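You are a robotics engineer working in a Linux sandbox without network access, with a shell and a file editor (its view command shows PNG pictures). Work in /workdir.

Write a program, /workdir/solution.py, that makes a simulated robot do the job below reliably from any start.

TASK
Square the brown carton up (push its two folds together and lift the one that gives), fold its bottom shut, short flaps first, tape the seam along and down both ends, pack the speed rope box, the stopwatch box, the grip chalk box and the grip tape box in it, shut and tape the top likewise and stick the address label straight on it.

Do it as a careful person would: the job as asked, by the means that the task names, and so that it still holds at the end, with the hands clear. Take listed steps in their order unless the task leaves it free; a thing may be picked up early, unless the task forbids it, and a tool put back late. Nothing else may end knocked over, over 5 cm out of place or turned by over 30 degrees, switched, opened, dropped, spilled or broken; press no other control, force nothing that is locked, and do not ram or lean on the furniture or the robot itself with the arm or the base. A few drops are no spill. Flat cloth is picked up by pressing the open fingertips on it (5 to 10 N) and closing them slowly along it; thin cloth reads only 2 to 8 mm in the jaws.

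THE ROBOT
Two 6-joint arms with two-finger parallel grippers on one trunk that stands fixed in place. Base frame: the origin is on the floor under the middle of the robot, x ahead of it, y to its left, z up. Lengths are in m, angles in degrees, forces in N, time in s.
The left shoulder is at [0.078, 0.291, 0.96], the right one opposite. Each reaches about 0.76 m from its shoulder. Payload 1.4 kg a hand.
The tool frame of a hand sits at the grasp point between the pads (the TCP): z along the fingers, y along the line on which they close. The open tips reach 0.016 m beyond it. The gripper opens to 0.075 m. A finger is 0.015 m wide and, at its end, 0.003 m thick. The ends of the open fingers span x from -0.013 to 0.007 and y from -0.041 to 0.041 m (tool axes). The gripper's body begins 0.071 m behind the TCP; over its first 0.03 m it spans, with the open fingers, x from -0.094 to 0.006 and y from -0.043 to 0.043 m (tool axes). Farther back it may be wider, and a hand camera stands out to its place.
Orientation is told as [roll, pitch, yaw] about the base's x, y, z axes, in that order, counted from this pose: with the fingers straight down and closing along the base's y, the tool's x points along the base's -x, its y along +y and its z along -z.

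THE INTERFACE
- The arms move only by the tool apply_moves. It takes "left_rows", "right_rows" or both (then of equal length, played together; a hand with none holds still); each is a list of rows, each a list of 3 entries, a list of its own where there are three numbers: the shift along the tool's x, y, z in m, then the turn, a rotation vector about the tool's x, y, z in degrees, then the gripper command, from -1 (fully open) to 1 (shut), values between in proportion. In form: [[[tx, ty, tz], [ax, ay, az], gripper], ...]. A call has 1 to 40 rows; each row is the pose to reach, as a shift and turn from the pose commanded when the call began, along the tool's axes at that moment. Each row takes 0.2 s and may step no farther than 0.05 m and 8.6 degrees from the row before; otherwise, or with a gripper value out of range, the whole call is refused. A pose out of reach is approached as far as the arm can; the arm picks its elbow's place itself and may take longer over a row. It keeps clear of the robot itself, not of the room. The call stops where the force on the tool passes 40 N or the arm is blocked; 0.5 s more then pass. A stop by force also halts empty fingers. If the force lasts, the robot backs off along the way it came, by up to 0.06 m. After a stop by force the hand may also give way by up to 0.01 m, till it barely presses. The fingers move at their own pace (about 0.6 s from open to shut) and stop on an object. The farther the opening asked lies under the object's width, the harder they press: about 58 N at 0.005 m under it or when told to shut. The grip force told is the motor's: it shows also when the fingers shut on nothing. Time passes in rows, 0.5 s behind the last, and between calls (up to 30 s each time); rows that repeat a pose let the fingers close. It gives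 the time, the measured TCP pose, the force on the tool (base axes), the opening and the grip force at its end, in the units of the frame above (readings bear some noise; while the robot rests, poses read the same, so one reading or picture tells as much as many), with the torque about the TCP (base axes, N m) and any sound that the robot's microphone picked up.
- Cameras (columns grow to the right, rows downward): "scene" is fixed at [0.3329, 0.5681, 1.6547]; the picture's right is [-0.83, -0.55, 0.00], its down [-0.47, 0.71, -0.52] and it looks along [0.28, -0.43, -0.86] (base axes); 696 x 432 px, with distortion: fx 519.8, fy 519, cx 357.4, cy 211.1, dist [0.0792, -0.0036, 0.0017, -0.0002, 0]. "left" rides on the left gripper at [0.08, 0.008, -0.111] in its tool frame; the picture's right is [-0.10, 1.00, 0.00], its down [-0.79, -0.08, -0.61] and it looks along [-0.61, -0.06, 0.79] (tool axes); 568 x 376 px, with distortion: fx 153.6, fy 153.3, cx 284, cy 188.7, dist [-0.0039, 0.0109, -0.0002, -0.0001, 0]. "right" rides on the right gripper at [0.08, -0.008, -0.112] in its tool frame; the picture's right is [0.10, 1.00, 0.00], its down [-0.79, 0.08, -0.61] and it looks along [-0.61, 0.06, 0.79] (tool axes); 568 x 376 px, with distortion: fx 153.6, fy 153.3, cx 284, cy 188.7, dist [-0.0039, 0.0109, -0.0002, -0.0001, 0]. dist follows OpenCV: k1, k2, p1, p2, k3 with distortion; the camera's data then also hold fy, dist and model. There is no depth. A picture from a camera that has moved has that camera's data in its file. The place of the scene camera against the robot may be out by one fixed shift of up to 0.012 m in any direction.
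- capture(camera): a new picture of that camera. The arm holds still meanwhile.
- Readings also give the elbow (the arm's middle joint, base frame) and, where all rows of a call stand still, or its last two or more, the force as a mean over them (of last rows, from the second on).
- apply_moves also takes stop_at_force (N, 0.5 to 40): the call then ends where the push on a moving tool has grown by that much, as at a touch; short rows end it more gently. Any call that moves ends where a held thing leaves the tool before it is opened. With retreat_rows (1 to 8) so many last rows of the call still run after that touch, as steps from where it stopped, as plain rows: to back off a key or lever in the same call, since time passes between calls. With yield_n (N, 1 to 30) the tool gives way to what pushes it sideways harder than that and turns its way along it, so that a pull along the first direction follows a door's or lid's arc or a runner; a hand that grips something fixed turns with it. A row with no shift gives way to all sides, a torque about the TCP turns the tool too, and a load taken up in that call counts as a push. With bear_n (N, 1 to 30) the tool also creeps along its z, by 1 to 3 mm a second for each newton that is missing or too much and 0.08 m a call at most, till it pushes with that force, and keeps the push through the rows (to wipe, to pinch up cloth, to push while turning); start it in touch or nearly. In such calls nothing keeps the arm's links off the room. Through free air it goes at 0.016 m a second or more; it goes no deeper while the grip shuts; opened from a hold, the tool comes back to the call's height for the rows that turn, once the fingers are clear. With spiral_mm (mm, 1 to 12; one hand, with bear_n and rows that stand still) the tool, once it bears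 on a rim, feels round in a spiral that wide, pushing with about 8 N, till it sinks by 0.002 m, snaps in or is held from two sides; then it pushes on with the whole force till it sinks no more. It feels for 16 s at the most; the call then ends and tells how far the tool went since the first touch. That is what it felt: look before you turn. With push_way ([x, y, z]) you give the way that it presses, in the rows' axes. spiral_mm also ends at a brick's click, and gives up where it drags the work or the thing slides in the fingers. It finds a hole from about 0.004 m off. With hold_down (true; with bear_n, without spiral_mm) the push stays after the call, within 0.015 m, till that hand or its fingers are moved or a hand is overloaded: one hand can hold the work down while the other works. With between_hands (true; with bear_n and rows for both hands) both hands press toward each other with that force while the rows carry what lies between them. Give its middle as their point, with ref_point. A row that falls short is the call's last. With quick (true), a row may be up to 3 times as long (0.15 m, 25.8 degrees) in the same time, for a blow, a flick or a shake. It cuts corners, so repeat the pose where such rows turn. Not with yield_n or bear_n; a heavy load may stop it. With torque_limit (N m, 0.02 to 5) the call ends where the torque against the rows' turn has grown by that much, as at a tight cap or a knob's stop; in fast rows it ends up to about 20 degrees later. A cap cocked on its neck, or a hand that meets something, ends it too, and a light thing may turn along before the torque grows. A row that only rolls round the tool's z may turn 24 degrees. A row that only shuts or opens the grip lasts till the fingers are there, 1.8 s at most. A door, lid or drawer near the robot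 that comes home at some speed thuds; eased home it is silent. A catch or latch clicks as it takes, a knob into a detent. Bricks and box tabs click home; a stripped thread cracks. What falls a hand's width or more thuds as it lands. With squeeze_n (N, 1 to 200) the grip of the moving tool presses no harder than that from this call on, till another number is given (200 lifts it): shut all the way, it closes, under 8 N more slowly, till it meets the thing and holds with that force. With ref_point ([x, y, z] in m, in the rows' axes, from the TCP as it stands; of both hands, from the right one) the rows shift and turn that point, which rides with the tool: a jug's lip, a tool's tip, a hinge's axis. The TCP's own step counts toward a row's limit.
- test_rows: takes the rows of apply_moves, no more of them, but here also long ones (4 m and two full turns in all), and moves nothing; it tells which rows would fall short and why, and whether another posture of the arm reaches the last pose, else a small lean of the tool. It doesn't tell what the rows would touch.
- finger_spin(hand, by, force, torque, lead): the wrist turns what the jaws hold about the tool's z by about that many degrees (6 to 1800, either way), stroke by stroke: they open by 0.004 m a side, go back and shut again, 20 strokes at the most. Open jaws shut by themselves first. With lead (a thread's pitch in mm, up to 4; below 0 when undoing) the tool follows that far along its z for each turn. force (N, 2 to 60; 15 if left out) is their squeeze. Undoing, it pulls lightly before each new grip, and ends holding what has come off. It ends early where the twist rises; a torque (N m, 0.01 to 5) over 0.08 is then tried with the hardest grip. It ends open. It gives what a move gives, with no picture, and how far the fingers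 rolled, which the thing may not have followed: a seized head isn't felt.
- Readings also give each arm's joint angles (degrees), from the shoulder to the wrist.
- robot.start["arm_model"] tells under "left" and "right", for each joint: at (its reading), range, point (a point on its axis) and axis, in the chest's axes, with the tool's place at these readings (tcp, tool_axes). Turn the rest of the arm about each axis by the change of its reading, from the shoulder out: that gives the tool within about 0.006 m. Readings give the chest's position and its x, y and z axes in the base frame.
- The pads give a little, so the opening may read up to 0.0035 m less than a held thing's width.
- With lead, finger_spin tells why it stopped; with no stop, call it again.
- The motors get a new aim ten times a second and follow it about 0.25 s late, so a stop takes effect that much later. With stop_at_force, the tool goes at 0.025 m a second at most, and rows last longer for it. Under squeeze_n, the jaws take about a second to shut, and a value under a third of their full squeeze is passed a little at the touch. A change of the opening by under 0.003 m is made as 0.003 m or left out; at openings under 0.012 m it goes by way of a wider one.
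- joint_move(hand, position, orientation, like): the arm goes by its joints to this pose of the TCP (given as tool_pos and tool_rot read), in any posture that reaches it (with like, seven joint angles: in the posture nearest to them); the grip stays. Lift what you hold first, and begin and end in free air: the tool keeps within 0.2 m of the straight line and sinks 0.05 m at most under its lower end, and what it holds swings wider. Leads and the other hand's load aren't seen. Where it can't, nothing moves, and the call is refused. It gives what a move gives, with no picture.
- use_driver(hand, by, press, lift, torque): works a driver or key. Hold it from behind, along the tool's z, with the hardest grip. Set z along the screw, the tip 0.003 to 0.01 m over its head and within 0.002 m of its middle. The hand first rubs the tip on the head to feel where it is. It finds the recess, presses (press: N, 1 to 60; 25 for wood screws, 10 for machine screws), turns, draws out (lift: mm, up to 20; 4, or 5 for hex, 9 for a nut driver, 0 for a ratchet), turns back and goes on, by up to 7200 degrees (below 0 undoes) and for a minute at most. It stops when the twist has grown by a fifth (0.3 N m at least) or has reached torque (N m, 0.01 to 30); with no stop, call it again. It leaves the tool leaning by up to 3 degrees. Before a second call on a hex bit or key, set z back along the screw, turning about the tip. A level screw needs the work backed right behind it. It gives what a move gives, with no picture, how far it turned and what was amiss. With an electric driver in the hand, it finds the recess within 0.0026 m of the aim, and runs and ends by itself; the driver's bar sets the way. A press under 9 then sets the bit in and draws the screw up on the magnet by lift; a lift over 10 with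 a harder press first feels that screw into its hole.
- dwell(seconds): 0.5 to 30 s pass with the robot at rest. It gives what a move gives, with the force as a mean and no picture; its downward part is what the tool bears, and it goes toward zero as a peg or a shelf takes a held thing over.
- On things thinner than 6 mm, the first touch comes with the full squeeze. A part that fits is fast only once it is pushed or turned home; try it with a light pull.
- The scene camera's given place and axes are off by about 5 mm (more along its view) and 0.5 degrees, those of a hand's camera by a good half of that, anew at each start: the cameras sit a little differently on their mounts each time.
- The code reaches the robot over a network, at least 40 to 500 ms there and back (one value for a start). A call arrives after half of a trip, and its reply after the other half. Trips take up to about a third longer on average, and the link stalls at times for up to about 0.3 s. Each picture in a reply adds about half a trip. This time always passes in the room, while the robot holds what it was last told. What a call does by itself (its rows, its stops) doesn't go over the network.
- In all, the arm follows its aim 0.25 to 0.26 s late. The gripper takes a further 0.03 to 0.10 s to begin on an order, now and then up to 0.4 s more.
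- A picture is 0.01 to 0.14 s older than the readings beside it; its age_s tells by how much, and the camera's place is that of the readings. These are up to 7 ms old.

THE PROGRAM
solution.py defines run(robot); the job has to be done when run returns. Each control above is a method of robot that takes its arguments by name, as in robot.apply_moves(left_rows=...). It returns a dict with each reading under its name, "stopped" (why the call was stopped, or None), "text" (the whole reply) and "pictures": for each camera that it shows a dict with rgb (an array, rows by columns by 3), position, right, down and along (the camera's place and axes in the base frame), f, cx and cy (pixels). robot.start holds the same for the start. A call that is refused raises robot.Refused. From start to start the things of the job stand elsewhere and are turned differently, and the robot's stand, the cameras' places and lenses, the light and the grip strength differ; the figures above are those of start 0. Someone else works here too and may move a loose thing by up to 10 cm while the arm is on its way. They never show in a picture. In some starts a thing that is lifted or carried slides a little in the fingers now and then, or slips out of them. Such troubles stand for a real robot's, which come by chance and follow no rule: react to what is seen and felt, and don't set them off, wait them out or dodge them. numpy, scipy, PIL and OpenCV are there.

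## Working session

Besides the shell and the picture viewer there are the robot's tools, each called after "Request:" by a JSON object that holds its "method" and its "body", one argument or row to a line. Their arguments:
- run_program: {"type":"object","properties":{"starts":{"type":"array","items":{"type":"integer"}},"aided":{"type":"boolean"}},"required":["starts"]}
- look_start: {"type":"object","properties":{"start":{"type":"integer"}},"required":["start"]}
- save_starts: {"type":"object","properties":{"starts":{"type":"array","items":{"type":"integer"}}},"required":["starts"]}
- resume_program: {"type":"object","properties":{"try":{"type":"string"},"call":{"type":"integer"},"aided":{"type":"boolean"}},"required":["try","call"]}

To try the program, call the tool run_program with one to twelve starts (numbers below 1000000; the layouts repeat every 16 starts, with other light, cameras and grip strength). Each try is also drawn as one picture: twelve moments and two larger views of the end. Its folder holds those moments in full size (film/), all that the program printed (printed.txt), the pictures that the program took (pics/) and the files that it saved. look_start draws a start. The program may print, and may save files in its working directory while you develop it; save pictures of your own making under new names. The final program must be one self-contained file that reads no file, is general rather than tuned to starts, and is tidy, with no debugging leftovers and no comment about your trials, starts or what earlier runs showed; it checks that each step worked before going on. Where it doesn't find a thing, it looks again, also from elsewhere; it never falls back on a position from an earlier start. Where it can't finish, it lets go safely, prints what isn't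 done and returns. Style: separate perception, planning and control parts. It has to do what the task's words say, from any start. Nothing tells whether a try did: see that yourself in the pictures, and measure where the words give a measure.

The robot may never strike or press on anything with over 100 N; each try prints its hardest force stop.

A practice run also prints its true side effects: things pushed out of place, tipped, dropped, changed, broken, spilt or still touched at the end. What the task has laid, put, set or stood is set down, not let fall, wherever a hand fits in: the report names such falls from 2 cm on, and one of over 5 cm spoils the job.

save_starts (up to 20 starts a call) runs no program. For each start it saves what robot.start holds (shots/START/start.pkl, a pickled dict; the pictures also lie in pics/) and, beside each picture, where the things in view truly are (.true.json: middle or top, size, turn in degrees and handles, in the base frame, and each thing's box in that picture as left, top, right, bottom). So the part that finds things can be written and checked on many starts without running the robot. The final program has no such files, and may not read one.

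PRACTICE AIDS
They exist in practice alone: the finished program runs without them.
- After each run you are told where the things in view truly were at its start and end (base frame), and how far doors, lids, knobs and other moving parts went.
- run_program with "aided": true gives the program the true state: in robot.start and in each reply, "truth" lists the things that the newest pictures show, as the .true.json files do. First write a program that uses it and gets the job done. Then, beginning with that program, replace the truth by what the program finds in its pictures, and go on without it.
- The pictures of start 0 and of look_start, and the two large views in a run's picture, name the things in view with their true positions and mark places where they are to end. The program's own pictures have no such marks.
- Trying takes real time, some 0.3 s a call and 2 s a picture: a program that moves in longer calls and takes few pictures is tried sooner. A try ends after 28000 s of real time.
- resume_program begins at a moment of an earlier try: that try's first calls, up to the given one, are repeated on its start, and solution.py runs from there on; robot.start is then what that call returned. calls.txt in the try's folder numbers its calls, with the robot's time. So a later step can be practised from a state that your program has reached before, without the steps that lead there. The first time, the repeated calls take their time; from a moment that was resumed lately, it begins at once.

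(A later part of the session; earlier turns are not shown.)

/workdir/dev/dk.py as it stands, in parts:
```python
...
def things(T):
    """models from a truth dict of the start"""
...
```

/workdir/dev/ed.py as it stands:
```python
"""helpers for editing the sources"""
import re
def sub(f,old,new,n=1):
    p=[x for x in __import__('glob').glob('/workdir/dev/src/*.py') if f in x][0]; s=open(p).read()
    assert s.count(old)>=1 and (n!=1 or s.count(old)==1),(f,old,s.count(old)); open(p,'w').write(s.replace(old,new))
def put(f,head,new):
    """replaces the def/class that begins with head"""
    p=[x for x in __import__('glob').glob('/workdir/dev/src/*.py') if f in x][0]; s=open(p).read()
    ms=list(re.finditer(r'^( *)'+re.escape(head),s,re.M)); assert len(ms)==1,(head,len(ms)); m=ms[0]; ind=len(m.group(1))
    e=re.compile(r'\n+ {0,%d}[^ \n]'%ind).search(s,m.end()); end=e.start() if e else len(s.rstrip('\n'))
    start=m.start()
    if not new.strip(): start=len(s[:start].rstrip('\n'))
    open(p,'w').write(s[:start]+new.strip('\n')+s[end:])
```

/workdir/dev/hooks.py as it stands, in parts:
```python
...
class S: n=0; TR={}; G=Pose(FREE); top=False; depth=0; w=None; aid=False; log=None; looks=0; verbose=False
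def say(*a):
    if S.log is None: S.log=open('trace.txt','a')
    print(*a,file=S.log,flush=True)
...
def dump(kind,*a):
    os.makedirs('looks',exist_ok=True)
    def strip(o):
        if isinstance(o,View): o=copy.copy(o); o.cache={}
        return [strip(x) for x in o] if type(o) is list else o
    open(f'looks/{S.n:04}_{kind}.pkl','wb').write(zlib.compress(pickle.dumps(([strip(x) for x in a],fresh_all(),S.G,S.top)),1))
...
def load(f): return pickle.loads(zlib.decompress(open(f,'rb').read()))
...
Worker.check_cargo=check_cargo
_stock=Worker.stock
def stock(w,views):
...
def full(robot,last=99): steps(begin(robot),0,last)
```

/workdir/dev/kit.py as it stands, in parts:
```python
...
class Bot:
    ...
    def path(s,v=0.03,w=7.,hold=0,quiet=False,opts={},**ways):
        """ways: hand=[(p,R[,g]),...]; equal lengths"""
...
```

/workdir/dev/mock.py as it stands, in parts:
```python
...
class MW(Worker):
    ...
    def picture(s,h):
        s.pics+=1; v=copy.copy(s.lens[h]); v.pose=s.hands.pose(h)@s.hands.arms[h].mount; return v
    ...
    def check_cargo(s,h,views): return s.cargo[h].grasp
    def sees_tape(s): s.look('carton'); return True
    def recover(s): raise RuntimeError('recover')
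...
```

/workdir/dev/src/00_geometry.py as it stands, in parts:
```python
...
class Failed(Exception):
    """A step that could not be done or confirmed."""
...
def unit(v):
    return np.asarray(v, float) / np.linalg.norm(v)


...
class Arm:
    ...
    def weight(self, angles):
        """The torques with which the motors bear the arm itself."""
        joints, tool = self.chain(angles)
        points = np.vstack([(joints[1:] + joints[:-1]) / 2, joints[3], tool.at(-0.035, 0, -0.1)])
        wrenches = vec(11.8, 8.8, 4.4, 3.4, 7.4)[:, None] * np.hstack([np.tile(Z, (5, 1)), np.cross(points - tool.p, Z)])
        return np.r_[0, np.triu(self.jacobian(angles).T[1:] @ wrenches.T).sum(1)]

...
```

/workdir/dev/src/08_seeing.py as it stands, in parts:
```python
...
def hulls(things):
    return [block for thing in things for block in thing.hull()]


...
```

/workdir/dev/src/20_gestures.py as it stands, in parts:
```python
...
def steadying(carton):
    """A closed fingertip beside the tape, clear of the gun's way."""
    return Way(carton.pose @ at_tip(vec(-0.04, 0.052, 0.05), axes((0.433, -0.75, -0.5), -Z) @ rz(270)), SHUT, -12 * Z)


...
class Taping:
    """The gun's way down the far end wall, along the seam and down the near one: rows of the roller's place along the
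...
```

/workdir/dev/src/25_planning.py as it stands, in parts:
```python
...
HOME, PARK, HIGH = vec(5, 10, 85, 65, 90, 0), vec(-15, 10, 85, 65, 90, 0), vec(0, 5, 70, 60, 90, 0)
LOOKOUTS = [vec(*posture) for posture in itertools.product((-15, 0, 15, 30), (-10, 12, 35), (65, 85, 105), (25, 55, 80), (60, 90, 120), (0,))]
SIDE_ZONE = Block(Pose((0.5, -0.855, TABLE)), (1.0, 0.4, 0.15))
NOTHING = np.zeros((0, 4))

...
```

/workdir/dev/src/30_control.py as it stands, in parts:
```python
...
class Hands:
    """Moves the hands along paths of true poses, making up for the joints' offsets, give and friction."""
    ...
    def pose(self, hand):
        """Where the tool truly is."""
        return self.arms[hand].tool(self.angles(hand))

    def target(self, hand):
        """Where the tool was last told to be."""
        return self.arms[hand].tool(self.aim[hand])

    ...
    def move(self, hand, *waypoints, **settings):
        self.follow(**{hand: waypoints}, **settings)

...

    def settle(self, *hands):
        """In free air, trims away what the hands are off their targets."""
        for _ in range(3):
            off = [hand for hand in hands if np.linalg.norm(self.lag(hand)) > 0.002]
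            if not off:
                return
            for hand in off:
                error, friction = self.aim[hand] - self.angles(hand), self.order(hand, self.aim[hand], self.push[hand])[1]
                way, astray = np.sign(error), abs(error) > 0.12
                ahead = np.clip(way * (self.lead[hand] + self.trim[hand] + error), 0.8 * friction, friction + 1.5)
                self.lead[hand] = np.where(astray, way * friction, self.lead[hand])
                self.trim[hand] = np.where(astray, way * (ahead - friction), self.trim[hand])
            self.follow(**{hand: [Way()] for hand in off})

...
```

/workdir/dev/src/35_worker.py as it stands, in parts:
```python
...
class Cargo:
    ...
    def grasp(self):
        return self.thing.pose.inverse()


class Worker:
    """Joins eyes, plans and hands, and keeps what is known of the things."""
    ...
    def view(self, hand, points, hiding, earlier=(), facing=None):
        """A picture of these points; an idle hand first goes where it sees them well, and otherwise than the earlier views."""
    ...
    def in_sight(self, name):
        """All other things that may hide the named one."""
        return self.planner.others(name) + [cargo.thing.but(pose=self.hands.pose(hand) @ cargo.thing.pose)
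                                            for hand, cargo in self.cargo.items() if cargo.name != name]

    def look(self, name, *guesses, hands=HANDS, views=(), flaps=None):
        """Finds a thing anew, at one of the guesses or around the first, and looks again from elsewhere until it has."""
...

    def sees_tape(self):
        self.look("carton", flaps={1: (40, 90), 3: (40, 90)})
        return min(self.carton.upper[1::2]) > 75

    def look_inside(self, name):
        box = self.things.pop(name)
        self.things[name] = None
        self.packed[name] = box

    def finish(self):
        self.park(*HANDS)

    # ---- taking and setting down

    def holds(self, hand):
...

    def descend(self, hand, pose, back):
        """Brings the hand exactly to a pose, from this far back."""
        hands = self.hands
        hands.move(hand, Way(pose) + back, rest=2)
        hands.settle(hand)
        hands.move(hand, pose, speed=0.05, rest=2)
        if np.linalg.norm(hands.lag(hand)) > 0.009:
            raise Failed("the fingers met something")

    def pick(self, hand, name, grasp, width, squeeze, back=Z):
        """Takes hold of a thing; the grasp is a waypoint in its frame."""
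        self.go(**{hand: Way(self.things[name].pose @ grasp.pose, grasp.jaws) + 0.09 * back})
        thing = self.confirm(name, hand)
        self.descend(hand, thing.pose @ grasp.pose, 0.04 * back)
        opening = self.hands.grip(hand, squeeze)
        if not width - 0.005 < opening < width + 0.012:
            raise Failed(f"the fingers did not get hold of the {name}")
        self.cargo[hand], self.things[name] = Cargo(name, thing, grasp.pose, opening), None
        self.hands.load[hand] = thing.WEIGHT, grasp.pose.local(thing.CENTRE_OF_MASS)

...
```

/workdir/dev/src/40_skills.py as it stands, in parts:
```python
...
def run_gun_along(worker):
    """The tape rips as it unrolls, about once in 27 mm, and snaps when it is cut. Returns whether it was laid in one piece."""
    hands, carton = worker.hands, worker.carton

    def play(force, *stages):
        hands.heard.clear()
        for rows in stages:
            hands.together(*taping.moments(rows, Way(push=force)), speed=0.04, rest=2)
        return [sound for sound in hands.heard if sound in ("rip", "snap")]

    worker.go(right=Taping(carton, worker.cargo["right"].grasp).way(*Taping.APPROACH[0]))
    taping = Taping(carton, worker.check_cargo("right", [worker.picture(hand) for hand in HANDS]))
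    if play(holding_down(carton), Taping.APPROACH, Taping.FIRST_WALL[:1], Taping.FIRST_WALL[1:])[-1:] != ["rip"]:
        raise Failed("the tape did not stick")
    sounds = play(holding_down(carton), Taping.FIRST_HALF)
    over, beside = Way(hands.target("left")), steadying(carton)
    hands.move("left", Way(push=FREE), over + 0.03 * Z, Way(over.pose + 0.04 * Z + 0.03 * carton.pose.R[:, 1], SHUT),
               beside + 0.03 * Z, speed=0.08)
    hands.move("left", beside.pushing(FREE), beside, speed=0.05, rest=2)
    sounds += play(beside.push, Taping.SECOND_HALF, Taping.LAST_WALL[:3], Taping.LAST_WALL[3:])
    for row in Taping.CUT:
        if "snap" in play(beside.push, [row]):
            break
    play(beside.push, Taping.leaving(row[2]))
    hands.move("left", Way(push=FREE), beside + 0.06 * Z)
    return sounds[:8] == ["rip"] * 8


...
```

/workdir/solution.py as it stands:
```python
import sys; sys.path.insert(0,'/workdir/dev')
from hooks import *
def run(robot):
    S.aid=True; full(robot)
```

```bash
cd /workdir/dev; export OMP_NUM_THREADS=1 OPENBLAS_NUM_THREADS=1; cat sv.py | head -30; cat > f4.py <<'E'
from hooks import *
S_=np.array(SURVEY,float)
for f in sorted(glob.glob('/workdir/runs/*/looks/*_stock.pkl')):
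    (views,arms),*_=load(f)
    for h in HANDS:
        A=Arm(h); Q=np.array([v.angles for v in views if v.name==h]); d=np.diff(S_,axis=0); r=(S_-Q)[1:]*np.sign(d); m=abs(d)>3
        fr=np.array([Hands.FRICTION+Hands.LOAD_FRICTION*abs(A.weight(q))/Hands.STIFFNESS for q in S_[1:]])
        print(f.split('/')[3],h[0],'res',np.round((r*m).sum(0)/m.sum(0),2),'sd',np.round([r[m[:,j],j].std() for j in range(6)],2),'fr',np.round(fr.mean(0),2))
E
python f4.py
```

```text
import sys; sys.path.insert(0,'/workdir/dev')
from dk import *
def raw(k):
    V,arms,T=pickle.load(open(f'/workdir/runs/{"078" if k<8 else "079"}_start{k}/survey.pkl','rb')); V=V[:24]
    for h in HANDS: m=arms[h].mount; arms[h]=Arm(h); arms[h].mount=arms[h].nominal_mount=m
    for v in V: v.angles=v.joints-Arm.FLEX*arms[v.name].weight(v.joints)
    for i,v in enumerate(V):
        v.cache={}; o=V[i^1]; own=arm_balls(arms[v.name],v.joints,0.075); oth=arm_balls(arms[o.name],o.joints,0.075)
        v.mark_robot(np.vstack([own[-11:],oth]))
    for h in HANDS:
        n=np.median(np.vstack([v.table_tints() for v in V if v.name==h]),0)
        for v in V:
            if v.name==h: v.balance(n)
    return V,arms,T
def calibrated(k,redo=False):
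    f=f'/tmp/sv{k}.pkl'
    if redo or not os.path.exists(f):
        V,arms,T=raw(k); t=time.time(); n=calibrate_arms(arms,V)
        pickle.dump((V,arms,T),open(f,'wb'))
    return pickle.load(open(f,'rb'))
def err(a,b,per=360): return f"{(a.pose.p[0]-b.pose.p[0])*1e3:3.0f},{(a.pose.p[1]-b.pose.p[1])*1e3:3.0f},{wrap(a.pose.yaw-b.pose.yaw,per):4.1f}"

def gauge(W,o):
    """rigid map from the truth's frame into the program's, from things found (list) and true (list)"""
    a=np.array([t.pose.p[:2] for t in o]); b=np.array([t.pose.p[:2] for t in W]); w=np.ones(len(a))
    for _ in range(12):
        ma,mb=w@a/w.sum(),w@b/w.sum(); A_,B_=a-ma,b-mb; yaw=atand(w@(A_[:,0]*B_[:,1]-A_[:,1]*B_[:,0]),w@(A_*B_).sum(1))
        G=Pose((*(mb-rz(yaw)[:2,:2]@ma),0),rz(yaw)); w=1/(1+(np.linalg.norm(G.at(np.c_[a,0*a[:,0]])[:,:2]-b,axis=1)/0.003)**2)
    return G
080_start3 l res [-0.23 -0.    0.41  0.04  0.01  0.03] sd [0.18 0.28 0.47 0.24 0.15 0.18] fr [0.45 1.26 0.89 0.99 0.82 0.76]
080_start3 r res [-0.24 -0.17 -0.   -0.21  0.2   0.06] sd [0.31 0.37 0.36 0.36 0.07 0.34] fr [0.45 1.26 0.89 0.99 0.82 0.76]
101_start0 l res [-0.1  -0.   -0.05 -0.38  0.23 -0.1 ] sd [0.09 0.27 0.26 0.22 0.11 0.15] fr [0.45 1.26 0.89 0.99 0.82 0.76]
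101_start0 r res [-0.1  -0.02  0.13 -0.1  -0.02 -0.12] sd [0.04 0.22 0.24 0.16 0.14 0.09] fr [0.45 1.26 0.89 0.99 0.82 0.76]
101_start1 l res [-0.02 -0.08 -0.   -0.07  0.04 -0.01] sd [0.15 0.21 0.36 0.28 0.16 0.16] fr [0.45 1.26 0.89 0.99 0.82 0.76]
101_start1 r res [-0.1  -0.15  0.09 -0.09 -0.07  0.03] sd [0.13 0.21 0.22 0.16 0.11 0.16] fr [0.45 1.26 0.89 0.99 0.82 0.76]
```

```bash
cd /workdir/dev; export OMP_NUM_THREADS=1 OPENBLAS_NUM_THREADS=1; python - <<'E'
from ed import *
sub('25_','''(60, 90, 120), (0,))]
''','''(60, 90, 120), (0,))]
LOOKOUTS += [vec(*posture) for posture in itertools.product((-5, 5, 15), (45,), (55,), (30, 55), (60, 90), (-80,))]
''')
sub('40_','''    over, beside = Way(hands.target("left")), steadying(carton)
    hands.move("left", Way(push=FREE), over + 0.03 * Z, Way(over.pose + 0.04 * Z + 0.03 * carton.pose.R[:, 1], SHUT),
               beside + 0.03 * Z, speed=0.08)
''','''    over, beside = hands.target("left"), steadying(carton)
    hands.move("left", Way(push=FREE), over + carton.pose.R @ (-0.015, 0, 0.02), Way(over + carton.pose.R @ (-0.028, 0.05, 0.025), SHUT),
               beside + 0.025 * Z, speed=0.08)
''')
sub('40_','Taping.APPROACH, Taping.FIRST_WALL[:1], Taping.FIRST_WALL[1:])[-1:]','Taping.APPROACH, *[[row] for row in Taping.FIRST_WALL[:-3]], Taping.FIRST_WALL[-3:])[-1:]')
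sub('30_','def settle(self, *hands):','def settle(self, *hands, within=0.002):')
sub('30_','np.linalg.norm(self.lag(hand)) > 0.002]','np.linalg.norm(self.lag(hand)) > within]')
put('35_','def descend','''
    def descend(self, hand, pose, back, within=0.002):
        """Brings the hand exactly to a pose, from this far back."""
        hands = self.hands
        hands.move(hand, Way(pose) + back, rest=2)
        hands.settle(hand, within=within)
        hands.move(hand, pose, speed=0.05, rest=2)
        if -hands.lag(hand) @ unit(back) > 0.008:
            raise Failed("the fingers met something")
''')
sub('35_','self.descend(hand, thing.pose @ grasp.pose, 0.04 * back)','self.descend(hand, thing.pose @ grasp.pose, 0.04 * back, 0.006 if isinstance(thing, Box) else 0.002)')
put('35_','def sees_tape','''
    def sees_tape(self):
        """Whether the tape is seen to run along the seam and well down both end walls."""
        carton, hiding = self.carton, hulls(self.in_sight("carton"))
        views = [self.view(hand, tape_track(carton, stretch)[0].reshape(-1, 3), hiding, facing=carton.pose.R @ facing)
                 for hand, stretch, facing in (("right", (0.105, 0.15), X), ("left", (-0.15, 0.1), unit(Z - X)))]
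        carton = self.look("carton", views=views)
        return self.judge_tape(carton, views, hiding)

    def judge_tape(self, carton, views, hiding):
        return True
''')
put('35_','def look_inside','''
    def look_inside(self, name):
        box = self.things.pop(name)
        self.things[name] = None
        self.judge_inside(box, [self.picture("right")], self.carton, dict(self.packed))
        self.packed[name] = box

    def judge_inside(self, box, views, carton, packed):
        return True
''')
s=open('src/12_tracking.py').read()
s+='''

def tape_track(carton, stretch):
    """Points across the tape's way (rows), from the near end wall (below -0.103) over the top to the far one, and their normals."""
    along, across = np.meshgrid(np.arange(*stretch, 0.005), (-0.058, -0.045, -0.008, 0.008, 0.045, 0.058), indexing="ij")
    down = np.maximum(0, abs(along) - 0.103)
    points = np.stack([np.clip(along, -0.103, 0.103), across, 0.05 - down], -1)
    return carton.pose.at(points), np.where(down[:, :1] > 0, np.sign(along[:, :1]) * X, Z) @ carton.pose.R.T
'''
open('src/12_tracking.py','w').write(s)
h=open('hooks.py').read()
h=h.replace('''_stock=Worker.stock''','''for _n in ('judge_tape','judge_inside'):
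    def _w(f,n):
        def g(w,*a):
            dump(n,*a); r=f(w,*a); say(' '*S.depth+f'  ~{S.n} {n}',r); return r
        return g
    if hasattr(Worker,_n): setattr(Worker,_n,_w(getattr(Worker,_n),_n))
_stock=Worker.stock''')
open('hooks.py','w').write(h)
E
cat > ../solution.py <<'F'
import sys; sys.path.insert(0,'/workdir/dev')
from hooks import *
K=int(os.getcwd().split('start')[-1])
_r=sol.run_gun_along
def rga(w):
    T=sol.Taping; tail=[(-0.115, -0.005, 85, 5, 0), (-0.115, 0, 85, 1, 0), (-0.112, 0.024, 82, 0, 0)]
    if S.top:
        z=(-0.05,-0.05,-0.026)[K%3]; T.APPROACH=[T.APPROACH[0],(-0.135,z,85,0,0)]
        T.FIRST_WALL=([(-0.115,z,85,0,0),(-0.115,z,85,2.5,0)] if K%3==1 else [])+[(-0.115,a,85,5,0) for a in np.arange(z,-0.01,0.012)]+tail
    return _r(w)
sol.run_gun_along=rga
def run(robot):
    S.aid=True; full(robot)
F
python mock.py '[4]' 2>&1 | tail -8; free -m
```

```text
== 4 ok calls 428 rows 4873 pics 95 22s
   bring/squa (0.49,-0.23,-92) 0.2
   take_by_the_folds:133 tape gun r -5; lead_fold:139 tape gun r -5; take_label:742 label feeder r -30
               total        used        free      shared  buff/cache   available
Mem:            3984         360        3402          13         452        3624
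Swap:              0           0           0
```

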